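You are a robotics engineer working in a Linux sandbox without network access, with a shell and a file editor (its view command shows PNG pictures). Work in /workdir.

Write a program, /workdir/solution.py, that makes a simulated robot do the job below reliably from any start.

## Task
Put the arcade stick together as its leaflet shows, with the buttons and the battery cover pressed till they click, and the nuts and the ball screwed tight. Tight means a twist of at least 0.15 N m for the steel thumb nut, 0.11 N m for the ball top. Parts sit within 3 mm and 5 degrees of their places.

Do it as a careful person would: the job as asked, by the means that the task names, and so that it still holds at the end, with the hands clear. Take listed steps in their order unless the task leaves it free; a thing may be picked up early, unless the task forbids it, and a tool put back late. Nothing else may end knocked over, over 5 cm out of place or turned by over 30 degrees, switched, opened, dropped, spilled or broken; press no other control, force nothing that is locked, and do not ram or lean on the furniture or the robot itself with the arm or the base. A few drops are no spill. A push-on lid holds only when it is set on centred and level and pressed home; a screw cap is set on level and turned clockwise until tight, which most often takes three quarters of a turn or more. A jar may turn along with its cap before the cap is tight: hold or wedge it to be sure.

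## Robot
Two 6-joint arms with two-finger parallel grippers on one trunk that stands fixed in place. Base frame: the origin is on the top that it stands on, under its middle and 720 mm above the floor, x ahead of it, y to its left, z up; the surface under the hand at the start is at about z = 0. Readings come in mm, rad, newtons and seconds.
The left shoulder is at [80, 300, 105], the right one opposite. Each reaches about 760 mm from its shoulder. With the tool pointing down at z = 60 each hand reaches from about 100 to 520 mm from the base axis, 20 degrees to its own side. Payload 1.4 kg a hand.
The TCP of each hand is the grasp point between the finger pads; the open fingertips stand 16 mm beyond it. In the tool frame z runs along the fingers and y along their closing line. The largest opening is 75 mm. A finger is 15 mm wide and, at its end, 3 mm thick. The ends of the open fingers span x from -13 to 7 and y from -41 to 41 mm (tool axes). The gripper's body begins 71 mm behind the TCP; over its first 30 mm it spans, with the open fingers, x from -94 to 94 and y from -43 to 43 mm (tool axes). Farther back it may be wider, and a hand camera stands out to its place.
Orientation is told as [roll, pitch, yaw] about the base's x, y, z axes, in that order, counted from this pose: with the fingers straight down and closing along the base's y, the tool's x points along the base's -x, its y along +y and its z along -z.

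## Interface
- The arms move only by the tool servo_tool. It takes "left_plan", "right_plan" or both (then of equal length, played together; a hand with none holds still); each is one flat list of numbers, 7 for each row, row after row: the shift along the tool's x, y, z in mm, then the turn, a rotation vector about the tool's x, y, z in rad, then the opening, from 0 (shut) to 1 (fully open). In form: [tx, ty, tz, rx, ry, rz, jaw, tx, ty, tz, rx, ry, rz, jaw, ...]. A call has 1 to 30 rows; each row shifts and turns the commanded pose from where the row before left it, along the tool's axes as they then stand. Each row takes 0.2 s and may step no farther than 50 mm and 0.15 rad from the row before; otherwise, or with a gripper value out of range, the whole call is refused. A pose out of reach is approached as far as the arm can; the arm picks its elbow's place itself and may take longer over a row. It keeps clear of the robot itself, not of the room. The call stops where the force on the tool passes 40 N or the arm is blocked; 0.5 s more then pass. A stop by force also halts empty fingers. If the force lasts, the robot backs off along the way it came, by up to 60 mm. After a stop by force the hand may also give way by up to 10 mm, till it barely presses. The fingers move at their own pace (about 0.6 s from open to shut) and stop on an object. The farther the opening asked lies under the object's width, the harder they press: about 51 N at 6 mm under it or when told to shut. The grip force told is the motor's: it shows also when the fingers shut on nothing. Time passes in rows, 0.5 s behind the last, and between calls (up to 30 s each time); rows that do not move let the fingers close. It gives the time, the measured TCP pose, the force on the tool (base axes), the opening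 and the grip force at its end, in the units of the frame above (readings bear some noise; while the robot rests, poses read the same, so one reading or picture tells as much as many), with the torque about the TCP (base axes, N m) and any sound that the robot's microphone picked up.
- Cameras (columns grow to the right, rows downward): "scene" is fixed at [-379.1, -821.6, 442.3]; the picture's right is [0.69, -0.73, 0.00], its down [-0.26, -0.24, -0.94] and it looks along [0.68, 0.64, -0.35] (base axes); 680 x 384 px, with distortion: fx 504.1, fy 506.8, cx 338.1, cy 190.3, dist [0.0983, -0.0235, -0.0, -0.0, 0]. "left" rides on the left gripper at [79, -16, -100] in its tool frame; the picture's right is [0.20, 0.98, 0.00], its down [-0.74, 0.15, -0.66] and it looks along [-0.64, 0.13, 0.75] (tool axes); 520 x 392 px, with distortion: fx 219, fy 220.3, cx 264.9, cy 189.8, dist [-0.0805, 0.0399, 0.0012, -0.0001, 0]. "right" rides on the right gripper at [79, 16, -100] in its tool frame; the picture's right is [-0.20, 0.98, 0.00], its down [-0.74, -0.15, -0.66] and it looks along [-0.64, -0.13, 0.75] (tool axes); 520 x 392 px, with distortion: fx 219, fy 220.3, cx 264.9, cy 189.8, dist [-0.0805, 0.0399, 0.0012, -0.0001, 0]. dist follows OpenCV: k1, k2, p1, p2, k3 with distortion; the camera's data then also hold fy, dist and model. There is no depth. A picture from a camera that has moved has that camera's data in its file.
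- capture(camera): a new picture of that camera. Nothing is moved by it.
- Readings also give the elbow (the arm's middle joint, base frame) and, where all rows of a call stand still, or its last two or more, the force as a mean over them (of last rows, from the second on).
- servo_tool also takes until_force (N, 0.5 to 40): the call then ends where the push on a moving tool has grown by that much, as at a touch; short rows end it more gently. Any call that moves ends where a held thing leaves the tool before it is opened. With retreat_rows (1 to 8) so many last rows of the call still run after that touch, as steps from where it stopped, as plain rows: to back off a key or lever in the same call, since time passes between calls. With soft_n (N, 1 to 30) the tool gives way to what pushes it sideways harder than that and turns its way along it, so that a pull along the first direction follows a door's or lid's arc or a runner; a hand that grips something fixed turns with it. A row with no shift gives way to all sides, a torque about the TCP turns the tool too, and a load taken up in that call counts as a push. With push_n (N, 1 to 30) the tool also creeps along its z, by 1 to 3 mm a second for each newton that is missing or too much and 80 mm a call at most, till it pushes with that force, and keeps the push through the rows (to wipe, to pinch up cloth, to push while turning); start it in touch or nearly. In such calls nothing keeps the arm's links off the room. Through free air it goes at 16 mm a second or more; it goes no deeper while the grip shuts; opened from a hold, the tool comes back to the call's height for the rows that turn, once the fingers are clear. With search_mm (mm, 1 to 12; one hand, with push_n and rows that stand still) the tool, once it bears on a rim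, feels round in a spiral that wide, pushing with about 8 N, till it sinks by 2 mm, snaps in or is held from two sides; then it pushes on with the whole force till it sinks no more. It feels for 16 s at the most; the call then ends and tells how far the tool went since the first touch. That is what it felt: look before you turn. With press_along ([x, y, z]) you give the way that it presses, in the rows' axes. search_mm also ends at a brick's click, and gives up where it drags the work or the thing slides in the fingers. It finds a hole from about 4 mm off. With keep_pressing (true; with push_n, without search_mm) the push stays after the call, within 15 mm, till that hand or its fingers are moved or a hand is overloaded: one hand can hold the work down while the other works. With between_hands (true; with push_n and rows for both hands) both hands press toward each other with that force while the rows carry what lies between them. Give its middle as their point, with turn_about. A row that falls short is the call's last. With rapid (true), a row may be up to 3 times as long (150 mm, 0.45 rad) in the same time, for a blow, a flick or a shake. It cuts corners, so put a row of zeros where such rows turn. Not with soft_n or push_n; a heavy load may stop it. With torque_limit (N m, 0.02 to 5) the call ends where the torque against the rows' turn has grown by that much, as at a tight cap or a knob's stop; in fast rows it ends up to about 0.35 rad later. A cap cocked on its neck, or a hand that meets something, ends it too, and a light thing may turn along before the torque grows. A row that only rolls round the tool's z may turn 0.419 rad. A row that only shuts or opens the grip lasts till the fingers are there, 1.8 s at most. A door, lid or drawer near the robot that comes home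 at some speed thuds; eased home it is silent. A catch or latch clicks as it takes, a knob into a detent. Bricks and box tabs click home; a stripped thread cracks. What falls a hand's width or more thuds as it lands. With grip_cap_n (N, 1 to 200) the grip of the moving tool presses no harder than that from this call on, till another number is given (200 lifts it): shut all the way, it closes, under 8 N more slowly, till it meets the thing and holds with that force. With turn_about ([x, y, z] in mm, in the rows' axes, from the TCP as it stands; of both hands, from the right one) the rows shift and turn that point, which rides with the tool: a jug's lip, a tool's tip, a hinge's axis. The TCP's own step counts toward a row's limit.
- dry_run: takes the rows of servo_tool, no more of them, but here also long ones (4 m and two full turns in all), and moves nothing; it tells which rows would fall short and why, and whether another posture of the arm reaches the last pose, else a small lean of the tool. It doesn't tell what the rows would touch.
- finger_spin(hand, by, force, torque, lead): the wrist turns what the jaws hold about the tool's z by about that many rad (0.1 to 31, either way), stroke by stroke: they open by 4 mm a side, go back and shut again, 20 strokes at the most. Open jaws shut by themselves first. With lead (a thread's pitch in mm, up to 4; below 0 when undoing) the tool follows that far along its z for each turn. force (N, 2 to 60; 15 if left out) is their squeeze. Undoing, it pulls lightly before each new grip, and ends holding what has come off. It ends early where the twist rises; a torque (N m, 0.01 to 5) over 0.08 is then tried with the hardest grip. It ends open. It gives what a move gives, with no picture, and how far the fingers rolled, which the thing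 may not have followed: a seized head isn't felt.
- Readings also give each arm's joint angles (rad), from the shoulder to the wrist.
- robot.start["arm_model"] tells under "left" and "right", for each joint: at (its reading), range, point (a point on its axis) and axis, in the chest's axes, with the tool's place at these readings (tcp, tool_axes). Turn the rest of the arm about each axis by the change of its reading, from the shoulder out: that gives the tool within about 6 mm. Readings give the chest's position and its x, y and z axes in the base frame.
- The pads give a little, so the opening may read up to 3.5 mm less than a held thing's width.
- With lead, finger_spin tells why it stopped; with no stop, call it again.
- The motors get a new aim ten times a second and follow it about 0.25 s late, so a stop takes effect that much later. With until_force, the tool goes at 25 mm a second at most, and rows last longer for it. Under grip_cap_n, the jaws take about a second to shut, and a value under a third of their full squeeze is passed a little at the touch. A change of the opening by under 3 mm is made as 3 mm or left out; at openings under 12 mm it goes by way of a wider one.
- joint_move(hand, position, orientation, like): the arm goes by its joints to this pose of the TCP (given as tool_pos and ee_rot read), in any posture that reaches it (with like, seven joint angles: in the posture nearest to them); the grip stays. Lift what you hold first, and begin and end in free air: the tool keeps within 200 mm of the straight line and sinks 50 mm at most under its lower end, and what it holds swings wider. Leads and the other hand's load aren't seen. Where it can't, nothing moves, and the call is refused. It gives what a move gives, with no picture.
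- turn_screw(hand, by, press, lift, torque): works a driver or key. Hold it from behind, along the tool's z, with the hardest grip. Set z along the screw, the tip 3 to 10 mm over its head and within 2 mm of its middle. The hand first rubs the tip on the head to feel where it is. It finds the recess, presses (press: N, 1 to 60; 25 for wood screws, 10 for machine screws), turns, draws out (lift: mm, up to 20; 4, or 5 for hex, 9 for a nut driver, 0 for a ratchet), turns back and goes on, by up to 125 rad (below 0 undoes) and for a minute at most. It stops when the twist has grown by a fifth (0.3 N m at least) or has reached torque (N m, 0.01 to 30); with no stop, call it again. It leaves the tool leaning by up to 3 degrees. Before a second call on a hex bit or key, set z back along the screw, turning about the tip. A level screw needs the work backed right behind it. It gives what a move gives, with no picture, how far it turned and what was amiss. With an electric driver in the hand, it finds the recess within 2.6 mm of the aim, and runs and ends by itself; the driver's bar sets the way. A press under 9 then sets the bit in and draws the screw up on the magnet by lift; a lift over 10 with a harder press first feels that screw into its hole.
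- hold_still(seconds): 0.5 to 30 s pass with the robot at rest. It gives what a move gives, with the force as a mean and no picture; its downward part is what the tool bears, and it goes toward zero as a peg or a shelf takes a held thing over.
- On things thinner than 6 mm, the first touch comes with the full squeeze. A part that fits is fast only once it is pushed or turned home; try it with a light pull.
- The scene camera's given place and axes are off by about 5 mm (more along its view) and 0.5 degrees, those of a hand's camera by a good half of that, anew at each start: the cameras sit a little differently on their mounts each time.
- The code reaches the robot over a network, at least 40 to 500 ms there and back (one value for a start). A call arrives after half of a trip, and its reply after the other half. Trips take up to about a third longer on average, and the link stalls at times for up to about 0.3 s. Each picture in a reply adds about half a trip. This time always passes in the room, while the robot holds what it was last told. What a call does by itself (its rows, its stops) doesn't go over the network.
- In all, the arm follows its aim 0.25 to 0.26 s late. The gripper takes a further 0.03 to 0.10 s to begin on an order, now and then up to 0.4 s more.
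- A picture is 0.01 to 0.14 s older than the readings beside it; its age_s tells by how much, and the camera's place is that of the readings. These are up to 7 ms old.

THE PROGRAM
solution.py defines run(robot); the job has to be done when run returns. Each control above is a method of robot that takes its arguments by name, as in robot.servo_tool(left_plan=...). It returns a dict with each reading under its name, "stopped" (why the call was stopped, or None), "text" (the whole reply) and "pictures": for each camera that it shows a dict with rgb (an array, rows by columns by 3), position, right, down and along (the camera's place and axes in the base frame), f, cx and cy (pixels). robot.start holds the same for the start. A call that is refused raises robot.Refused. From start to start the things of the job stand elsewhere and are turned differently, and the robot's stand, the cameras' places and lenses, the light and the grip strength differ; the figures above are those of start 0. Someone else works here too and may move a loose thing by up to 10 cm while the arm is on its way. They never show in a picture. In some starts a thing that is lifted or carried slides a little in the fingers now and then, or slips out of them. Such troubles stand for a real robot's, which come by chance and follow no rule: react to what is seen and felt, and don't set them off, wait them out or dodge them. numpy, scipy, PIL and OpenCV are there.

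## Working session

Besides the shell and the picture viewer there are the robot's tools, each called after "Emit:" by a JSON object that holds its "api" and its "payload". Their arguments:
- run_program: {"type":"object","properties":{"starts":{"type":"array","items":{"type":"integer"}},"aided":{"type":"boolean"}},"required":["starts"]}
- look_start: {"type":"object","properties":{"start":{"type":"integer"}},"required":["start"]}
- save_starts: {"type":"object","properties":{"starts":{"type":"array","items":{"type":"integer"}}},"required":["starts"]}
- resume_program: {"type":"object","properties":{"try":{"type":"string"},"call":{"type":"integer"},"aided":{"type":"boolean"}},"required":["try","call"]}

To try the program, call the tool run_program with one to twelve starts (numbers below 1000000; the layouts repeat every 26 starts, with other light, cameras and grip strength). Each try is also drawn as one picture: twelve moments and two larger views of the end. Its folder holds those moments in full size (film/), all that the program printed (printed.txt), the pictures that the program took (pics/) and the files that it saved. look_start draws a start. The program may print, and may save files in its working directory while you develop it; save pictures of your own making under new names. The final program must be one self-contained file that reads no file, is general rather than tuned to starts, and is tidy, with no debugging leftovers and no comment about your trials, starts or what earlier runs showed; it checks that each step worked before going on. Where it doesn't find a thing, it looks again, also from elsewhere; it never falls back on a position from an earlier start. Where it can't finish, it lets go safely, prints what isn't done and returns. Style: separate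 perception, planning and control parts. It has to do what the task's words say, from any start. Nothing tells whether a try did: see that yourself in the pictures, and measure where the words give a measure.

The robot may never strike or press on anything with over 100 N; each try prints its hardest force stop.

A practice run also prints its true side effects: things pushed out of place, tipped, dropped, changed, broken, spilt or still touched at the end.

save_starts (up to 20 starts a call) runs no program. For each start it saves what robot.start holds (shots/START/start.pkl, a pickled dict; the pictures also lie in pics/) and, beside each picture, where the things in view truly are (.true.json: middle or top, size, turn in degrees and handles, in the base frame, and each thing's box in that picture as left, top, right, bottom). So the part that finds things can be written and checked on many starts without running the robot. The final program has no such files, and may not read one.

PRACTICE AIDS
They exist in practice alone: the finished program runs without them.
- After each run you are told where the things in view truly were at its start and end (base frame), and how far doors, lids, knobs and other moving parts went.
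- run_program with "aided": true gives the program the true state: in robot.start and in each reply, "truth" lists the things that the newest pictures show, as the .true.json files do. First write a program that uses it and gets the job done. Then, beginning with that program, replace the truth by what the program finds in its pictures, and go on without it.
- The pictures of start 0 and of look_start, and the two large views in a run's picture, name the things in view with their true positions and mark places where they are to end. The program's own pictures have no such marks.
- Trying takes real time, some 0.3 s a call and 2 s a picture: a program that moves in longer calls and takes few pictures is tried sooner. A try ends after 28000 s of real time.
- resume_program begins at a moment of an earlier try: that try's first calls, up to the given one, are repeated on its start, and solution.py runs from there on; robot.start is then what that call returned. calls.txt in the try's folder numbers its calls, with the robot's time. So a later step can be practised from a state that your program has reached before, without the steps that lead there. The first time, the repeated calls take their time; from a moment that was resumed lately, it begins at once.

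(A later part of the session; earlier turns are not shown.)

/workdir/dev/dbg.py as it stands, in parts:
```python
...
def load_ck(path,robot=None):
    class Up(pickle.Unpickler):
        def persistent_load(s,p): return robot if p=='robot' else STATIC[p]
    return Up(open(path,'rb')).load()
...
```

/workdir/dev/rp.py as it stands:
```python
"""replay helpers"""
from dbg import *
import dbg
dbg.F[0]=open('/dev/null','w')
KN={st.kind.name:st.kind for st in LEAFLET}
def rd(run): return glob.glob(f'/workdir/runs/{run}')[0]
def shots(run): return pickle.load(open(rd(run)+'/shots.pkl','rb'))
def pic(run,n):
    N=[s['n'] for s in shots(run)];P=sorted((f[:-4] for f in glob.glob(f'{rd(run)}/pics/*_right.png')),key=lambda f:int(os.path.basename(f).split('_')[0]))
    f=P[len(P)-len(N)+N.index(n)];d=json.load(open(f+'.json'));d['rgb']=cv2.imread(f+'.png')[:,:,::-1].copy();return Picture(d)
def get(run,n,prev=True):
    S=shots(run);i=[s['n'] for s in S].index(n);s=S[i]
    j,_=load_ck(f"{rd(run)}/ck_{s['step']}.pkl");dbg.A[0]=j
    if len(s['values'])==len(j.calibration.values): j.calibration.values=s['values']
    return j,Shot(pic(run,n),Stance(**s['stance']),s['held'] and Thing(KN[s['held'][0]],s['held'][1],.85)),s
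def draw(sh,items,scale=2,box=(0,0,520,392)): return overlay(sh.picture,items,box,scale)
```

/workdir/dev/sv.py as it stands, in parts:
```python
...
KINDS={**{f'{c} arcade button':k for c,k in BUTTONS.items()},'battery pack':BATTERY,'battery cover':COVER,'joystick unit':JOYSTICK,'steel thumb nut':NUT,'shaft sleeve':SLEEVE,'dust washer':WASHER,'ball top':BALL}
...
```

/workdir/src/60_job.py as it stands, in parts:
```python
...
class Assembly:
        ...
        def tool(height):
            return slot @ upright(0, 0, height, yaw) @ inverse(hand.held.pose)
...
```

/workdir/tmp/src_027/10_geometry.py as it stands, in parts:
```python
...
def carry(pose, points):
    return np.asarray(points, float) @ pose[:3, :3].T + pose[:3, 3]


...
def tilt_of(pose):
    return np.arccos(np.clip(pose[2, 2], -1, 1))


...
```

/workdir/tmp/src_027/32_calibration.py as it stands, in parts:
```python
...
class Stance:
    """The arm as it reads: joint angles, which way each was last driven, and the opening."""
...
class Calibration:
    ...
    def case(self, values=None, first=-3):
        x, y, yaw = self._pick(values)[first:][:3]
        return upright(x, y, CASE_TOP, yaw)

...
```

```bash
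cd /workdir && cat > dev/t23.py <<'EOF'
from rp import *
from sv import KINDS
for run in sys.argv[1:]:
    S=[s for s in shots(run) if s['step']==15 and s['held'] and s['truth']]
    j,_=load_ck(f"{rd(run)}/ck_15.pkl");cal=j.calibration;R=[]
    for s in S:
        b=[t for t in s['truth'] if t['name']=='ball top'];js=[t for t in s['truth'] if t['name']=='joystick unit']
        if not b or not js: continue
        cal.values=s['values'];st=Stance(**s['stance']);T=cal.tool(st.joints,st.drive)@s['held'][1]
        est=T[:3,3]-carry(cal.case(),[-87.2,-8.2,0])
        R.append(np.r_[s['n'],est,np.array(b[0]['centre'][:2])-js[0]['centre'][:2],b[0]['foot_top_z'][0]-46,b[0]['tilt'],tilt_of(T)/DEG,js[0]['tilt']])
    R=np.array(R);print(run);print(R[:20]);print('mean truth-est',(R[1:14,4:7]-R[1:14,1:4]).mean(0))
EOF
python dev/t23.py 030_start13 030_start2; awk '/^=== 15/,0' runs/030_start13/debug.txt | sed -E 's/ +/ /g' | cut -c1-130 | sed -n 30,62p | grep "#"
```

```text
030_start13
[[808.     1.98   1.3   82.55   5.     3.    82.     0.     0.69   0.  ]
 [810.     0.13  -1.4   65.81   3.     1.    66.     0.     0.12   0.  ]
 [814.    -0.57  -1.09  62.97   2.     1.    62.     0.     0.17   0.  ]
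 [819.     0.44   0.91  63.21   3.     2.    63.     0.     0.19   0.  ]
 [823.    -0.1   -1.89  65.17   2.     1.    65.     1.     0.24   0.  ]
 [829.     0.62   0.32  63.56   4.     1.    63.     0.     0.12   0.  ]
 [834.     1.41   0.12  64.3    4.     2.    64.     0.     0.23   0.  ]
 [839.    -0.6    1.26  64.56   3.     2.    64.     1.     0.09   0.  ]
 [843.     0.     1.88  61.7    4.     3.    62.     1.     0.13   0.  ]]
mean truth-est [ 2.96  1.61 -0.28]
030_start2
[[1186.      2.53   -3.9    81.32    7.     -2.     81.      1.      0.63    0.  ]
 [1188.      0.33    0.42   65.06    5.      2.     65.      0.      0.36    0.  ]
 [1193.     -1.8    -0.12   58.1     2.      2.     58.      0.      0.28    0.  ]
 [1201.     -1.26    0.26   63.      2.      2.     62.      0.      0.04    0.  ]
 [1206.     -1.28   -0.52   64.5     2.      2.     65.      0.      0.11    0.  ]
 [1212.     -1.02    0.79   61.19    3.      3.     61.      1.      0.48    0.  ]
 [1216.     -0.63   -0.6    60.84    3.      2.     61.      0.      0.15    0.  ]
 [1220.     -1.47   -0.55   62.92    2.      2.     63.      0.      0.15    0.  ]
 [1224.      0.64   -0.     63.68    3.      2.     63.      0.      0.21    0.  ]
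 [1230.      0.14    0.06   62.64    3.      2.     62.      0.      0.12    0.  ]
 [1237.      0.1    -3.04   62.76    4.     -1.     63.      0.      0.19    0.  ]
 [1244.      0.36    3.51   64.53    4.      5.     64.      0.      0.36    0.  ]
 [1249.      3.03    0.46   64.32    6.      3.     63.      0.      0.13    0.  ]
 [1255.     -2.24   -0.22   64.      1.      1.     63.      0.      0.19    0.  ]
 [1259.      1.19    2.48   62.69    4.      5.     62.      1.      0.51    0.  ]
 [1267.      1.66    2.82   81.44    5.      4.     81.      0.      0.79    0.  ]
 [1269.     -1.14   -0.24   65.41    3.      2.     65.      1.      0.26    0.  ]
 [1274.      0.03    0.93   61.97    3.      3.     61.      1.      0.16    0.  ]
 [1279.     -0.38    0.4    61.69    3.      3.     62.      1.      0.18    0.  ]
 [1283.     -1.57   -1.66   63.94    2.      1.     64.      0.      0.21    0.  ]]
mean truth-est [ 3.47  2.04 -0.35]
 #720 t1263 n1 tcp [330.1 -73.2 125.3] y44 F [1.6 2.7 0.8] Mz -0.03 w 32.2 g 35.0 part [ 3.4 0.3 58.9] 
 #721 t1264 n1 tcp [329. -72. 123.1] y44 F [ 0.6 0.1 -0.2] Mz 0.02 w 32.2 g 35.9 part [ 2.2 -0.9 56.7] 
 #722 t1265 n1 tcp [329.6 -72. 123.2] y44 F [-0.6 -0.8 -0.4] Mz 0.02 w 32.2 g 35.0 part [ 2.2 -0.2 56.8] 
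 #723 t1267 n3 tcp [333.3 -68.9 120. ] y44 F [-0.8 -0.4 6.4] Mz 0.01 w 32.2 g 35.2 part [-1.3 3.8 53.6] 
 #724 t1268 n2 tcp [329.9 -71.5 128.2] y44 F [-0.3 -0.2 -1.6] Mz -0.02 w 32.2 g 36.0 part [ 1.6 0.1 61.8] 
 shot #725
 #726 t1270 n1 tcp [330.1 -69.8 127.5] y45 F [ 0.1 -0.2 0.6] Mz 0.02 w 32.2 g 35.8 part [-0.1 0.4 61.1] 
 #727 t1271 n2 tcp [328.4 -71.2 124.2] y45 F [-0.3 0.4 0.8] Mz 0.0 w 32.2 g 35.2 part [ 1.5 -1.4 57.8] 
 #728 t1272 n1 tcp [329.8 -70.9 124.7] y44 F [0.9 1.1 0. ] Mz -0.02 w 32.2 g 35.4 part [ 1.1 0. 58.3] 
 #729 t1274 n4 tcp [332.4 -68.8 120. ] y44 F [1. 0.1 5.5] Mz -0.03 w 32.2 g 35.4 part [-1.3 2.9 53.7] 
 #730 t1275 n1 tcp [329.3 -71.6 128.1] y44 F [-1.7 -0.9 -1.7] Mz -0.01 w 32.2 g 35.3 part [ 1.8 -0.6 61.7] 
 shot #731
 #732 t1276 n1 tcp [330.2 -71.3 126.7] y44 F [1.4 1.8 0.6] Mz -0.02 w 32.2 g 35.0 part [ 1.5 0.5 60.3] 
 #733 t1277 n1 tcp [329.3 -73.1 122.8] y44 F [0.9 1.4 1.2] Mz 0.03 w 32.2 g 35.8 part [ 3.3 -0.6 56.4] 
 #734 t1278 n1 tcp [329.4 -72.4 123. ] y44 F [-0.8 -0.6 -1.8] Mz 0.02 w 32.2 g 35.5 part [ 2.6 -0.4 56.6] 
 #735 t1280 n3 tcp [333.1 -69.7 119.7] y44 F [0.8 0.4 6.1] Mz -0.01 w 32.2 g 35.5 part [-0.5 3.6 53.4] 
 #736 t1281 n1 tcp [327.7 -72.2 128.7] y45 F [ 1.7 0.6 -1.6] Mz 0.06 w 32.2 g 35.2 part [ 2.4 -2.2 62.3] 
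 shot #737
```

```bash
cd /workdir; wc -l src/*.py; ls runs | tail -30
```

```text
   25 src/00_head.py
  183 src/10_geometry.py
  126 src/20_kit.py
  174 src/30_outline.py
  162 src/32_calibration.py
  138 src/34_finder.py
  166 src/36_scene.py
  197 src/40_planner.py
   98 src/50_arm.py
  104 src/55_hand.py
  219 src/60_job.py
 1592 total
025_start3
026_start1
026_start10
026_start12
026_start13
026_start14
026_start17
026_start2
026_start20
026_start23
026_start24
026_start25
026_start6
027_start0
027_start1
027_start13
028_start1
029_start1
030_start1
030_start10
030_start12
030_start13
030_start14
030_start16
030_start18
030_start2
030_start24
030_start3
030_start4
030_start8
```

```bash
cd /workdir; cat src/00_head.py src/10_geometry.py src/20_kit.py
```

```text
"""Assemble the arcade stick with the right arm, in the order of its leaflet.

Lengths are in mm and angles in rad. A pose is a 4 x 4 matrix. The world frame is
the base frame, levelled so that z = 0 is the table. The file has five parts:
geometry, the kit, perception, planning and control, and the job that uses them.
"""
from contextlib import suppress
from dataclasses import dataclass
from functools import cache, cached_property, lru_cache
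from itertools import product

import cv2
import numpy as np
from scipy.ndimage import gaussian_filter1d
from scipy.optimize import least_squares
from scipy.spatial import ConvexHull
from scipy.spatial.transform import Rotation

DEG = np.pi / 180


class Trouble(Exception):
    """A step did not work out."""


# ======================================================================== geometry

def shift(x=0.0, y=0.0, z=0.0):
    pose = np.eye(4)
    pose[:3, 3] = x, y, z
    return pose


def turn(axis, angle):
    """Turn about x, y or z (0, 1, 2); an array of angles gives a stack of poses."""
    cos, sin = np.cos(angle), np.sin(angle)
    i, j = (axis + 1) % 3, (axis + 2) % 3
    pose = np.zeros(np.shape(angle) + (4, 4)) + np.eye(4)
    pose[..., i, i] = pose[..., j, j] = cos
    pose[..., j, i], pose[..., i, j] = sin, -sin
    return pose


def nudge(step):
    """Pose of six numbers: a shift, then a rotation vector."""
    pose = shift(*step[:3])
    pose[:3, :3] = Rotation.from_rotvec(step[3:]).as_matrix()
    return pose


def step_of(pose):
    """The six numbers of a pose, or of each pose in a stack."""
    return np.concatenate([pose[..., :3, 3], Rotation.from_matrix(pose[..., :3, :3]).as_rotvec()], -1)


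def inverse(pose):
    return np.linalg.inv(pose)


def carry(pose, points):
    return np.asarray(points, float) @ pose[:3, :3].T + pose[:3, 3]


def upright(x, y, z, yaw=0.0):
    return shift(x, y, z) @ turn(2, yaw)


def yaw_of(pose):
    return np.arctan2(pose[1, 0] - pose[0, 1], pose[0, 0] + pose[1, 1])


def tilt_of(pose):
    return np.arccos(np.clip(pose[2, 2], -1, 1))


def apart(pose, other):
    """The distance of two poses as seen from above."""
    return np.linalg.norm(pose[:2, 3] - other[:2, 3])


def wrap(angle, period=2 * np.pi):
    return (angle + period / 2) % period - period / 2


def cross_matrix(v):
    return np.array([[0, -v[2], v[1]], [v[2], 0, -v[0]], [-v[1], v[0], 0]])


def adjoint(pose):
    """Maps a small step in the pose's own frame to the same motion in its parent's."""
    rot = pose[:3, :3]
    return np.block([[rot, cross_matrix(pose[:3, 3]) @ rot], [np.zeros((3, 3)), rot]])


def spread(mm, degrees):
    """Covariance of a step from its deviations (one number or three of each kind)."""
    return np.diag(np.r_[np.ones(3) * mm, np.ones(3) * degrees * DEG] ** 2)


def jacobian(function, at, delta=1e-5):
    base = function(at)
    return np.stack([(function(at + delta * e) - base) / delta for e in np.eye(len(at))], -1)


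FINGERS_DOWN = np.diag([-1.0, 1.0, -1.0, 1.0])
ARM_FOOT = np.array([60.0, -300.0, 105.0])
SHOULDER_OUT, UPPER_ARM, FOREARM, WRIST_DROP = 20.0, 264.0, (245.0, 60.0), 74.0
WRIST_TO_TCP = np.array([44.0, 0.0, 166.25])
JOINT_LOW = np.array([-2.583, -1.536, 0.035, -1.536, 0.035, -2.059])
JOINT_HIGH = np.array([3.019, 2.059, 3.054, 1.536, 3.107, 2.059])


def arm_frames(joints):
    """Frames of the shoulder, the elbow, the two wrist joints and the tool."""
    q = np.moveaxis(np.asarray(joints), -1, 0)
    shoulder = shift(*ARM_FOOT) @ turn(2, q[0]) @ shift(SHOULDER_OUT) @ turn(1, q[1])
    elbow = shoulder @ shift(z=UPPER_ARM) @ turn(1, q[2] - np.pi / 2)
    pitch = elbow @ shift(FOREARM[0], 0, FOREARM[1]) @ turn(1, q[3] - np.pi / 2)
    wrist = pitch @ shift(z=-WRIST_DROP)
    tool = wrist @ turn(0, np.pi / 2 - q[4]) @ turn(2, -q[5]) @ FINGERS_DOWN @ shift(*WRIST_TO_TCP)
    return shoulder, elbow, pitch, wrist, tool


def tool_at(joints):
    return arm_frames(joints)[-1]


def joints_for(tool):
    """Elbow-up joint angles for a tool pose (or a stack); NaN where it is out of reach."""
    wrist = tool[..., :3, 3] - tool[..., :3, :3] @ WRIST_TO_TCP - ARM_FOOT
    swing = np.arctan2(wrist[..., 1], wrist[..., 0])
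    m = turn(2, -swing) @ tool @ FINGERS_DOWN
    pitch = np.arctan2(m[..., 0, 2], m[..., 2, 2])
    side = -np.arcsin(np.clip(m[..., 1, 2], -1, 1))
    roll = np.arctan2(m[..., 1, 0], m[..., 1, 1])
    out = np.hypot(wrist[..., 0], wrist[..., 1]) - SHOULDER_OUT + WRIST_DROP * np.sin(pitch)
    up = wrist[..., 2] + WRIST_DROP * np.cos(pitch)
    forearm = np.hypot(*FOREARM)
    cos = (out ** 2 + up ** 2 - UPPER_ARM ** 2 - forearm ** 2) / (2 * UPPER_ARM * forearm)
    bend = np.arccos(np.where(np.abs(cos) < 1, cos, np.nan))
    shoulder = np.arctan2(out, up) - np.arctan2(forearm * np.sin(bend), UPPER_ARM + forearm * np.cos(bend))
    elbow = bend + np.arctan2(FOREARM[1], FOREARM[0])
    return np.stack([swing, shoulder, elbow, pitch + np.pi - shoulder - elbow, np.pi / 2 - side, -roll], -1)


def joint_room(joints):
    """How far the nearest joint is from its limit; negative where the pose is out of reach."""
    return np.nan_to_num(np.minimum(joints - JOINT_LOW, JOINT_HIGH - joints).min(-1), nan=-1.0)


class Piece:
    """A convex solid, or a flat mark, given by its corner points.

    Its outline may not show at all, or may blend into the other pieces of the same thing."""

    def __init__(self, points, outlined=True, blends=False):
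        self.points = np.asarray(points, float)
        self.outlined, self.blends = outlined, blends
        self.flat = np.ptp(self.points[:, 2]) < 1e-6
        self.centre = self.points.mean(0)
        self.radius = np.linalg.norm(self.points - self.centre, axis=1).max()
        if not self.flat:
            self.planes = np.unique(ConvexHull(self.points).equations.round(6), axis=0)

    def hides(self, eye, points, margin):
        """Which points cannot be seen from the eye, with the piece grown by the margin."""
        hidden = np.zeros(len(points), bool)
        if self.flat:
            return hidden
        rays, middle = points - eye, self.centre - eye
        aside = middle @ middle - (rays @ middle) ** 2 / np.einsum("ij,ij->i", rays, rays)
        near = aside < (self.radius + 2 * abs(margin)) ** 2
        if near.any():
            rate = self.planes[:, :3] @ rays[near].T + 1e-12
            cross = (margin - self.planes[:, :3] @ eye - self.planes[:, 3])[:, None] / rate
            enter, leave = np.where(rate < 0, cross, -np.inf).max(0), np.where(rate > 0, cross, np.inf).min(0)
            hidden[near] = (enter < leave) & (enter < 1) & (leave > 0)
        return hidden

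    def distance(self, points):
        """A lower bound of each point's distance from the piece; negative inside."""
        return (self.planes[:, :3] @ points.T + self.planes[:, 3:]).max(0)

    @cached_property
    def lid(self):
        """Points on the piece's top, a few mm apart."""
        top = self.points[:, 2].max()
        rim = self.points[self.points[:, 2] > top - 0.35 * np.ptp(self.points[:, 2])]
        low, high = rim.min(0), rim.max(0)
        grid = np.stack(np.meshgrid(*(np.linspace(low[i], high[i], int((high[i] - low[i]) / 6) + 2) for i in (0, 1)),
                                    top - 0.01), -1).reshape(-1, 3)
        return np.vstack([rim[::1 + len(rim) // 40], grid[self.distance(grid) < 0.5]])


def lathe(profile, at=(0.0, 0.0), sides=48, **looks):
    """A piece turned about a vertical axis, from (radius, height) pairs."""
    angles = np.arange(sides) * 2 * np.pi / sides
    return Piece([(at[0] + r * np.cos(a), at[1] + r * np.sin(a), z) for r, z in profile for a in angles], **looks)


def block(half_x, half_y, heights, at=(0.0, 0.0), corner=0.0, **looks):
    """A box, or with one height a flat rectangle, whose upright edges may be rounded."""
    arc = np.linspace(0, np.pi / 2, 5 if corner else 1)
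    return Piece([(at[0] + sx * (half_x - corner + corner * np.cos(a)),
                   at[1] + sy * (half_y - corner + corner * np.sin(a)), z)
                  for z in heights for sx in (-1, 1) for sy in (-1, 1) for a in arc], **looks)


# ========================================================================= the kit
# The case's frame lies in the middle of its top: x to the player's right, y away from them.
# A part's frame lies in the middle of its foot.

CASE_TOP = 46.0
CASE_HALF = (134.7, 87.8)
RINGS = {"green": (100, 8), "yellow": (52, 10), "red": (4, 2),
         "purple": (96, -46), "orange": (48, -44), "blue": (0, -52)}
SMALL_HOLES = ((62, 63), (106, 63))
BAY, WELL = (-14, 59), (-88, -8)
STUDS = ((-88, -52), (-88, 36))
STUD_TOP = 19.0

CASE_BODY = block(*CASE_HALF, (-CASE_TOP, 0), outlined=False)
CASE_STUDS = [lathe([(3, 0), (3, STUD_TOP)], at, outlined=False, sides=12) for at in STUDS]
CASE_MARKS = [block(*CASE_HALF, (0,)), block(27.55, 15.45, (0,), BAY), block(22.75, 22.75, (0,), WELL),
              *(lathe([(radius, 0)], at) for at in RINGS.values() for radius in (20.7, 15.2)),
              *(lathe([(11.6, 0)], at) for at in SMALL_HOLES)]

# A paint is a hue and its leeway in degrees, and ranges of saturation and brightness.
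PAINTS = {"red": (3, 10, (0.45, 1), (0.12, 1)), "orange": (24, 6.5, (0.78, 1), (0.38, 1)),
          "yellow": (53, 7.5, (0.7, 1), (0.3, 1)), "green": (115, 28, (0.35, 1), (0.15, 1)),
          "blue": (210, 16, (0.38, 1), (0.25, 1)), "purple": (285, 30, (0.28, 1), (0.18, 1)),
          "teal": (171, 16, (0.35, 1), (0.15, 1)), "white": (0, 180, (0, 0.34), (0.48, 1)),
          "steel": (0, 180, (0, 0.42), (0.3, 1)), "grey": (0, 180, (0, 0.36), (0.17, 0.75)),
          "black": (0, 180, (0, 0.5), (0, 0.45)), "wood": (37, 9, (0.42, 0.92), (0.13, 1))}


@dataclass(eq=False)
class Kind:
    """What a sort of part looks like, and where the fingers take it."""
    name: str
    pieces: list
    paint: str
    face: Piece             # a flat patch that shows the paint from wherever it is seen
    grip_widths: tuple      # across its y, and for a box also across its x
    grip_height: float      # of the pads' hold, above the foot
    grip_depth: float       # how far the fingertips reach beyond that hold
    period: float = 0.0     # the turn after which it looks the same; 0 if it is round

    def __post_init__(self):
        self.solids = [piece for piece in self.pieces if not piece.flat]
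        corners = np.vstack([piece.points for piece in self.solids])
        self.height = corners[:, 2].max()
        self.radius = np.hypot(*corners[:, :2].T).max()
        self.rise = self.height - self.grip_height + self.grip_depth    # how far it reaches up between the fingers

    def skew(self, grasp):
        """How far a box is from lying square between the fingers, for a pose of the tool in its frame."""
        angle = abs(wrap(np.arctan2(grasp[0, 1], grasp[1, 1]), np.pi / 2))
        return angle if len(self.grip_widths) > 1 and angle > 10 * DEG else 0.0

    def width(self, grasp):
        """Between the fingers."""
        skew = self.skew(grasp)
        return self.grip_widths[0 if abs(grasp[1, 1]) > 0.7 else -1] / np.cos(skew) + 14 * np.tan(skew)


def button(colour, radius):
    pieces = [lathe([(radius - 3.2, 0), (radius - 3.2, 16)], outlined=False), lathe([(radius, 16), (radius, 19)]),
              lathe([(radius - 4, 19), (radius - 4, 27), (radius - 5, 28)], blends=True)]
    return Kind(f"{colour} button", pieces, colour, lathe([(radius - 1, 22)]), (2 * radius - 8,), 25.5, 3.5)


BUTTONS = {"white": button("white", 14), **{colour: button(colour, 17) for colour in RINGS}}
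BATTERY = Kind("battery pack", [block(27, 15, (0, 32))], "teal", block(27, 15, (24,)), (30, 54), 29, 3.5, np.pi)
COVER = Kind("battery cover", [block(30.7, 19, (0, 14), corner=3)], "grey", block(30.7, 19, (11,)),
             (38, 61.4), 8.5, 5.5, np.pi)
JOYSTICK = Kind("joystick unit",
                [block(22, 22, (0, 22)), block(25.9, 58, (22, 29.8)), block(25.9, 58, (29.8,)),
                 lathe([(4.5, 29.8), (4.5, 66.8)], sides=16), lathe([(3, 66.8), (3, 75.3)], sides=16),
                 lathe([(3.4, 29.8)], (0, 44), sides=16), lathe([(3.4, 29.8)], (0, -44), sides=16)],
                "steel", block(25.9, 58, (29.8,)), (9,), 52, 12, np.pi)
NUT = Kind("thumb nut", [lathe([(11.5, 0), (11.5, 9)]), lathe([(11.5, 9)]), lathe([(2.9, 9)], sides=16)],
           "steel", lathe([(11.5, 9)]), (23,), 5, 3.5)
SLEEVE = Kind("shaft sleeve", [lathe([(8.7, 0), (8.7, 32.6)]), lathe([(5.1, 32.6)])], "red", lathe([(8.7, 16)]),
              (17.4,), 23, 9)
WASHER = Kind("dust washer", [lathe([(20.7, 0), (20.7, 3)]), lathe([(13.5, 3), (13.5, 10.8)], blends=True),
                              lathe([(9.6, 10.8)])], "black", lathe([(21, 4)]), (26.5,), 8.2, 3)
BALL = Kind("ball top", [lathe([(17 * np.cos(a), 15 + 17 * np.sin(a)) for a in np.linspace(-1.08, 1.5, 14)], sides=32)],
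            "red", lathe([(17, 15)]), (34,), 15, 8)


@dataclass(eq=False)
class Step:
    """One part's way into the case. Heights are those of its foot above the case's top."""
    kind: Kind
    place: tuple
    entry: float            # where it first can meet anything
    inside: float           # it cannot get so low unless it has found its way in
    seat: float
    clicks: bool = False
    turns: float = 0.0      # the length of its thread


LEAFLET = [Step(BATTERY, BAY, 0, -5, -24), Step(COVER, BAY, 9, 5.5, 0, clicks=True),
           *(Step(BUTTONS["white"], at, 0, -5, -16, clicks=True) for at in SMALL_HOLES),
           *(Step(BUTTONS[colour], at, 0, -5, -16, clicks=True) for colour, at in RINGS.items()),
           Step(JOYSTICK, WELL, 0, -8, -22),
           *(Step(NUT, at, STUD_TOP, 15.5, 8, turns=6) for at in STUDS),
           Step(SLEEVE, WELL, 54, 40, 8), Step(WASHER, WELL, 41, 35, 8), Step(BALL, WELL, 54, 50.5, 44, turns=3)]

# A finger's cross sections: z, near and far x, and the inner and outer y at each of the two.
FINGER_SECTIONS = ((11.75, 6.4, -5.6, 0.0, 0.0, 2.4, 1.8), (-16.3, 7.8, -28.2, 0.2, 0.35, 6.4, 3.0),
                   (-52.0, 8.0, -61.3, 3.0, 5.6, 21.1, 18.0), (-71.0, 8.0, -94.0, 3.0, 5.6, 22.0, 22.0))
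FINGER_TIP = 13.3
HAND_BODY = block(52, 50, (-101, -70), (-42, 0), outlined=False)
CAMERA_MOUNT = block(45, 20, (-125, -84), (50, 12))
WRIST = lathe([(60, -210), (60, -101)], (-44, 0), sides=12)


def finger(side, width=0.0):
    corners = [[(x, side * (width / 2 + y), z) for x, y in ((near, inner), (near, outer), (far, inner_far),
                                                            (far, outer_far))]
               for z, near, far, inner, inner_far, outer, outer_far in FINGER_SECTIONS]
    return [Piece(corners[i] + corners[i + 1], outlined=i < 2) for i in range(len(corners) - 1)]


FINGERS = {side: finger(side) for side in (-1, 1)}


def hand_pieces(width):
    """The hand's pieces and their poses in the tool's frame."""
    return [(HAND_BODY, np.eye(4))] + [(piece, shift(y=side * width / 2))
                                       for side, pieces in FINGERS.items() for piece in pieces]
```

```bash
cd /workdir; cat src/30_outline.py src/32_calibration.py
```

```text
# ====================================================================== perception

@dataclass
class Fit:
    pose: np.ndarray            # of the thing, in the camera's frame
    information: np.ndarray     # what the edges alone say about a step of that pose
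    measured: np.ndarray        # the step to where the edges alone would put it
    seen: int                   # outline points in view
    support: float              # the share of them that lie on an edge


class Picture:
    """One picture with its lens, and the fitting of known outlines to its edges."""
    CAP = 9.0

    def __init__(self, data):
        self.rgb = np.asarray(data["rgb"])
        self.size = np.array(self.rgb.shape[1::-1])
        self.focal = np.array([data["f"], data.get("fy", data["f"])], float)
        self.middle = np.array([data["cx"], data["cy"]], float)
        self.dist = np.array(data.get("dist", np.zeros(5)), float)

    @cached_property
    def _paint_bits(self):
        smooth = cv2.GaussianBlur(self.rgb.astype(np.float32), (0, 0), 0.7) / 255
        h, s, v = cv2.split(cv2.cvtColor(smooth, cv2.COLOR_RGB2HSV))
        return sum(np.uint16(1 << i) * ((180 - np.abs(np.abs(h - hue) - 180) <= leeway)
                                        & (s >= saturation[0]) & (s <= saturation[1])
                                        & (v >= brightness[0]) & (v <= brightness[1] + 1e-3))
                   for i, (hue, leeway, saturation, brightness) in enumerate(PAINTS.values()))

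    def painted(self, paint):
        """Which pixels show a paint: 255 where they do, else 0."""
        return np.uint8(255) * (self._paint_bits & (1 << list(PAINTS).index(paint)) > 0)

    @lru_cache(maxsize=4)
    def _edge_maps(self):
        """The picture as brightness and two colour contrasts, and their slopes by column and by row."""
        red, green, blue = cv2.split(self.rgb.astype(np.float32))
        channels = cv2.merge([(red + green + blue) / 3, red - green, (red + green) / 2 - blue])
        smooth = cv2.GaussianBlur(channels, (0, 0), 0.8)
        return channels, [cv2.Sobel(smooth, cv2.CV_32F, dx, 1 - dx) / 8 for dx in (1, 0)]

    def pixels(self, points):
        """Where points of the camera's frame show."""
        depth = np.maximum(points[..., 2], 1.0)
        x, y = points[..., 0] / depth, points[..., 1] / depth
        k1, k2, p1, p2, k3 = self.dist
        r2 = np.minimum(x * x + y * y, 4.0)
        gain = 1 + r2 * (k1 + r2 * (k2 + r2 * k3))
        bent = np.stack([x * gain + 2 * p1 * x * y + p2 * (r2 + 2 * x * x),
                         y * gain + p1 * (r2 + 2 * y * y) + 2 * p2 * x * y], -1)
        return bent * self.focal + self.middle

    def rays(self, pixels):
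        plain = (np.asarray(pixels, float).reshape(-1, 1, 2) - self.middle) / self.focal
        stop = (cv2.TERM_CRITERIA_COUNT, 20, 0)
        flat = cv2.undistortPointsIter(plain, np.eye(3), self.dist, None, None, stop).reshape(-1, 2)
        return np.c_[flat, np.ones(len(flat))]

    def shows(self, pixels, border=4):
        return ((pixels >= border) & (pixels <= self.size - 1 - border)).all(-1)

    @staticmethod
    def sample(image, pixels, how=cv2.INTER_LINEAR):
        pixels = np.ascontiguousarray(pixels, np.float32)
        return cv2.remap(image, pixels, None, how, borderMode=cv2.BORDER_REPLICATE)

    def _rim(self, piece, pose):
        """Points on the piece's outline that are in the picture, about 2.5 pixels apart, and the way it runs."""
        seen = carry(pose, piece.points)
        flat = piece.points[:, :2] if piece.flat else 100 * seen[:, :2] / np.maximum(seen[:, 2:], 5.0)
        corners = piece.points[cv2.convexHull(flat.astype(np.float32), returnPoints=False).ravel()]
        sides = np.roll(corners, -1, 0) - corners
        lengths = np.linalg.norm(sides, axis=1) + 1e-9
        ends = np.cumsum(lengths)
        marks = np.arange(0.1, ends[-1], 0.25 + ends[-1] / 2500)
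        i = np.searchsorted(ends, marks)
        ways = sides[i] / lengths[i, None]
        points = corners[i] + (marks - ends[i] + lengths[i])[:, None] * ways
        seen = carry(pose, points)
        pixels = self.pixels(seen)
        shown = self.shows(pixels) & (seen[:, 2] > 15)
        run = np.cumsum(shown * np.minimum(np.linalg.norm(pixels - np.roll(pixels, 1, 0), axis=1), 2.5))
        chosen = np.diff(run // np.clip(2.5, run[-1] / 260, run[-1] / 12 + 1e-3), prepend=0) > 0
        return points[chosen], ways[chosen]

    def outline(self, pieces, pose, blockers=(), keep=None):
        """The visible outline points in the thing's frame, their pixels and outward normals.

        Blockers are (piece, its pose in the camera's frame, margin)."""
        eye = inverse(pose)[:3, 3]
        points, ways = [], []
        for piece in pieces:
            if piece.outlined:
                rim, way = self._rim(piece, pose)
                free = np.ones(len(rim), bool) if keep is None else keep(rim)
                for other in pieces:
                    if other is not piece:
                        free &= ~other.hides(eye, 2 * rim - eye if piece.blends else rim, -0.15)
                points.append(rim[free])
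                ways.append(way[free])
        points, ways = np.vstack(points), np.vstack(ways)
        seen = carry(pose, points)
        free = ~self.hidden(seen, blockers)
        points, ways, seen = points[free], ways[free], seen[free]
        pixels = self.pixels(seen)
        tangent = self.pixels(carry(pose, points + 0.05 * ways)) - pixels
        tangent /= np.linalg.norm(tangent, axis=1)[:, None] + 1e-12
        return points, pixels, tangent[:, ::-1] * [1, -1]

    @staticmethod
    def hidden(points, blockers):
        hidden = np.zeros(len(points), bool)
        for piece, pose, margin in blockers:
            back = inverse(pose)
            hidden |= piece.hides(back[:3, 3], carry(back, points), margin)
        return hidden

    def edge_strength(self, pixels, normals):
        """Capped contrast across an outline; pixels may hold several trial outlines."""
        by_x, by_y = (self.sample(slope, pixels) for slope in self._edge_maps()[1])
        across = np.linalg.norm(by_x * normals[..., :1] + by_y * normals[..., 1:], axis=-1)
        along = np.linalg.norm(by_y * normals[..., :1] - by_x * normals[..., 1:], axis=-1)
        return np.clip(across - 0.5 * along, 0, self.CAP).mean(-1) / self.CAP

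    def _best_slide(self, pixels, normals, reach):
        """The shift in the picture that lays an outline best on edges."""
        steps = np.arange(-np.ceil(reach), np.ceil(reach) + 1)
        slides = np.stack(np.meshgrid(steps, steps), -1).reshape(-1, 2)
        few = slice(None, None, max(1, len(pixels) // 120))
        score = self.edge_strength(pixels[few] + slides[:, None], normals[few])
        return slides[np.argmax(score * (1 - 0.15 * (slides ** 2).sum(1) / reach ** 2))]

    def _edge_offsets(self, pixels, normals, reach):
        """How far the nearest clear edge lies along each normal, and its contrast."""
        steps = np.arange(-reach - 2, reach + 2.01, 0.25)
        line = pixels[:, None] + steps[:, None] * normals[:, None]
        aside = normals[:, None, ::-1] * [1, -1]
        profile = sum(self.sample(self._edge_maps()[0], line + k * aside, cv2.INTER_CUBIC) for k in (-1, 0, 1)) / 3
        slope = 4 * np.linalg.norm(gaussian_filter1d(profile, 2.2, axis=1, order=1), axis=2)
        peak = (slope[:, 1:-1] >= slope[:, :-2]) & (slope[:, 1:-1] > slope[:, 2:]) & (np.abs(steps[1:-1]) <= reach)
        merit = peak * np.sqrt(slope[:, 1:-1]) * np.exp(-0.5 * (steps[1:-1] / reach) ** 2)
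        row, best = np.arange(len(pixels)), merit.argmax(1) + 1
        before, top, after = (slope[row, best + k] for k in (-1, 0, 1))
        offset = steps[best] + 0.125 * (before - after) / np.minimum(before - 2 * top + after, -1e-6)
        return np.clip(offset, -reach, reach), top * peak.any(1)

    def fit(self, pieces, pose, covariance, blockers=(), reach=3.0, keep=None):
        """Moves a thing's pose, as far as its covariance allows, till its outline lies on edges."""
        prior, guess = np.linalg.inv(covariance), pose
        stages = ([None] if reach > 3 else []) + [3.0, 2.0, 1.5, 1.5]
        for window in stages:
            points, pixels, normals = self.outline(pieces, pose, blockers, keep)
            if len(points) < 10:
                return Fit(guess, np.zeros((6, 6)), np.zeros(6), len(points), 0.0)
            if window is None:
                offsets, trust = normals @ self._best_slide(pixels, normals, reach), np.ones(len(points))
            else:
                offsets, contrast = self._edge_offsets(pixels, normals, window)
                trust = np.clip((contrast - 2.0) / 8.0, 0, 1)
            rates = jacobian(lambda s: (self.pixels(carry(pose @ nudge(s), points)) * normals).sum(1), np.zeros(6))
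            strayed, step = step_of(inverse(guess) @ pose), np.zeros(6)
            noise = 0.6 * max(1.0, np.sqrt(len(points) / 60))
            for width in (2.0, 1.0, 0.5, 0.5) if window else (50.0,):
                weight = trust / (1 + ((offsets - rates @ step) / (width * (window or 2.0) / 2)) ** 2) / noise ** 2
                information, pull = rates.T @ (weight[:, None] * rates), rates.T @ (weight * offsets)
                step = np.linalg.solve(information + prior, pull - prior @ strayed)
            pose = pose @ nudge(step)
        measured = np.linalg.solve(information + 1e-4 * prior, pull - information @ step)
        on_edge = (np.abs(offsets - rates @ step) < 0.8) & (trust > 0.1)
        return Fit(pose, information, measured, len(points), on_edge.mean())


@dataclass
class Stance:
    """The arm as it reads: joint angles, which way each was last driven, and the opening."""
    joints: np.ndarray
    drive: np.ndarray
    width: float


@dataclass
class Shot:
    """A picture, and how the arm stood and what it held when it was taken."""
    picture: Picture
    stance: Stance
    held: object = None


class Calibration:
    """Learns, from views of the case, where the hand and its camera truly are.

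    The unknowns are the joints' zero offsets, their sag and play, the camera's seat on the
    hand, the height and lean of the stand, and each place where the case has stood."""
    OFFSET, SAG, PLAY, SEAT, STAND = slice(0, 6), slice(6, 9), slice(9, 15), slice(15, 21), slice(21, 24)
    MEAN = np.r_[np.zeros(6), np.array([0.5, 0.15, 0.95, -0.15, -0.03, 0, -0.03, -0.1, -0.05]) * DEG, np.zeros(9)]
    DEVIATION = np.r_[np.array([0.6, 0.6, 0.6, 3, 3, 3, 0.3, 0.2, 0.3, 0.04, 0.02, 0.02, 0.03, 0.04, 0.03]) * DEG,
                      np.full(3, 3.0), np.full(3, 0.35 * DEG), 4.0, 0.7 * DEG, 0.7 * DEG]
    TOOL_NOISE = spread(0.3, 0.1)

    def __init__(self, nominal_seat):
        self.nominal_seat = nominal_seat
        self.values, self.mean, self.deviation = self.MEAN.copy(), self.MEAN.copy(), self.DEVIATION.copy()
        self.covariance = np.diag(self.deviation ** 2)
        self.views, self.finger_views = [], []

    @property
    def knows_case(self):
        return len(self.values) > len(self.MEAN)

    def _pick(self, values):
        return self.values if values is None else values

    def _stand(self, values):
        height, roll, pitch = values[self.STAND]
        return shift(*ARM_FOOT) @ shift(z=height) @ turn(0, roll) @ turn(1, pitch) @ shift(*-ARM_FOOT)

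    def _joint_errors(self, joints, values):
        *links, tool = arm_frames(joints)
        load = (tool @ shift(-30, 0, -130))[..., :2, 3]
        outward = np.stack([np.cos(joints[..., 0]), np.sin(joints[..., 0])], -1)
        errors = np.zeros_like(joints) + values[self.OFFSET]
        for i, link in enumerate(links[:3]):
            errors[..., i + 1] += values[self.SAG][i] * ((load - link[..., :2, 3]) * outward).sum(-1) / 300
        return errors

    def tool(self, joints, drive=0.0, values=None):
        """The true pose of the tool for joint readings."""
        values = self._pick(values)
        return self._stand(values) @ tool_at(joints + self._joint_errors(joints, values) + drive * values[self.PLAY])

    def joints(self, tool):
        """The joint readings that put the tool truly at a pose."""
        true = joints_for(inverse(self._stand(self.values)) @ tool)
        return true - self._joint_errors(true - self.values[self.OFFSET], self.values)

    def seat(self, values=None):
        """The camera's pose in the tool's frame."""
        return nudge(self._pick(values)[self.SEAT]) @ self.nominal_seat

    def camera(self, stance, values=None):
        return self.tool(stance.joints, stance.drive, values) @ self.seat(values)

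    def case(self, values=None, first=-3):
        x, y, yaw = self._pick(values)[first:][:3]
        return upright(x, y, CASE_TOP, yaw)

    def _in_view(self, stance, place):
        def seen(values):
            return inverse(self.camera(stance, values)) @ place(values)
        pose = seen(self.values)
        rates = jacobian(lambda values: step_of(inverse(pose) @ seen(values)), self.values)
        return pose, rates @ self.covariance @ rates.T + self._noise(pose)

    def case_in_view(self, stance):
        """The case's pose in the camera's frame, and the covariance of a step of it."""
        return self._in_view(stance, self.case)

    def view_noise(self, stance, pose):
        """The covariance with which a pose of the world is known in the camera's frame."""
        return self._in_view(stance, lambda values: pose)[1]

    def _noise(self, case_seen):
        to_case = adjoint(inverse(self.seat() @ case_seen))
        return to_case @ self.TOOL_NOISE @ to_case.T

    def add_case_place(self, pose):
        """The case is seen for the first time, or has been moved."""
        place = [pose[0, 3], pose[1, 3], yaw_of(pose)]
        self.values, self.mean = np.r_[self.values, place], np.r_[self.mean, place]
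        self.deviation = np.r_[self.deviation, 40.0, 40.0, 0.3]
        self.solve()

    @staticmethod
    def _whitener(information, noise):
        weights, axes = np.linalg.eigh(np.linalg.solve(np.eye(6) + information @ noise, information))
        return np.sqrt(np.maximum(weights, 0))[:, None] * axes.T

    def add_view(self, stance, fit):
        pose = fit.pose @ nudge(fit.measured)
        self.views.append((stance.joints, stance.drive, inverse(pose),
                           self._whitener(fit.information, self._noise(pose)), len(self.values) - 3))
        self.solve()

    def add_finger_view(self, fit):
        pose = fit.pose @ nudge(fit.measured)
        self.finger_views.append((inverse(pose), self._whitener(fit.information, spread(0.15, 0.1))))
        self.solve()

    def _misfits(self, values):
        misfits = [whiten @ step_of(back @ inverse(self.seat(values))) for back, whiten in self.finger_views]
        if self.views:
            joints, drives, backs, whiteners, firsts = (np.array(column) for column in zip(*self.views))
            cases = {first: self.case(values, first) for first in set(firsts)}
            seen = inverse(self.tool(joints, drives, values) @ self.seat(values)) @ [cases[i] for i in firsts]
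            misfits += list((whiteners @ step_of(backs @ seen)[..., None])[..., 0])
        return np.reshape(misfits, (-1, 6))

    def solve(self):
        for _ in range(3):
            misfits = self._misfits(self.values)
            weight = np.repeat(1 / (1 + (misfits ** 2).sum(1) / 30), 6)
            rates = jacobian(self._misfits, self.values).reshape(-1, len(self.values))
            self.covariance = np.linalg.inv(rates.T @ (weight[:, None] * rates) + np.diag(self.deviation ** -2.0))
            step = self.covariance @ (rates.T @ (weight * misfits.ravel())
                                      + (self.values - self.mean) / self.deviation ** 2)
            self.values = self.values - step
            if np.abs(step / self.deviation).max() < 0.05:
                break


def pose_of(position, rotation):
    pose = shift(*position)
    pose[:3, :3] = rotation.as_matrix()
    return pose


def read_tool(reply):
    return pose_of(reply["right_tool_pos"], Rotation.from_euler("xyz", reply["right_ee_rot"])) @ FINGERS_DOWN


def read_camera(data):
    return pose_of(data["position"], Rotation.from_matrix(np.array([data["right"], data["down"], data["along"]]).T))


def read_joints(reply):
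    """The joint angles, sharpened by the reading of the tool's pose."""
    joints = np.delete(np.array(reply["right_joint angles"], float), 2)
    back, scale = inverse(read_tool(reply)), np.r_[np.full(3, 0.1), np.full(3, 5e-4)]

    def misfit(q):
        return np.r_[step_of(back @ tool_at(q)) / scale, (q - joints) / 5e-4]
    return joints - np.linalg.lstsq(jacobian(misfit, joints), misfit(joints), rcond=None)[0]
```

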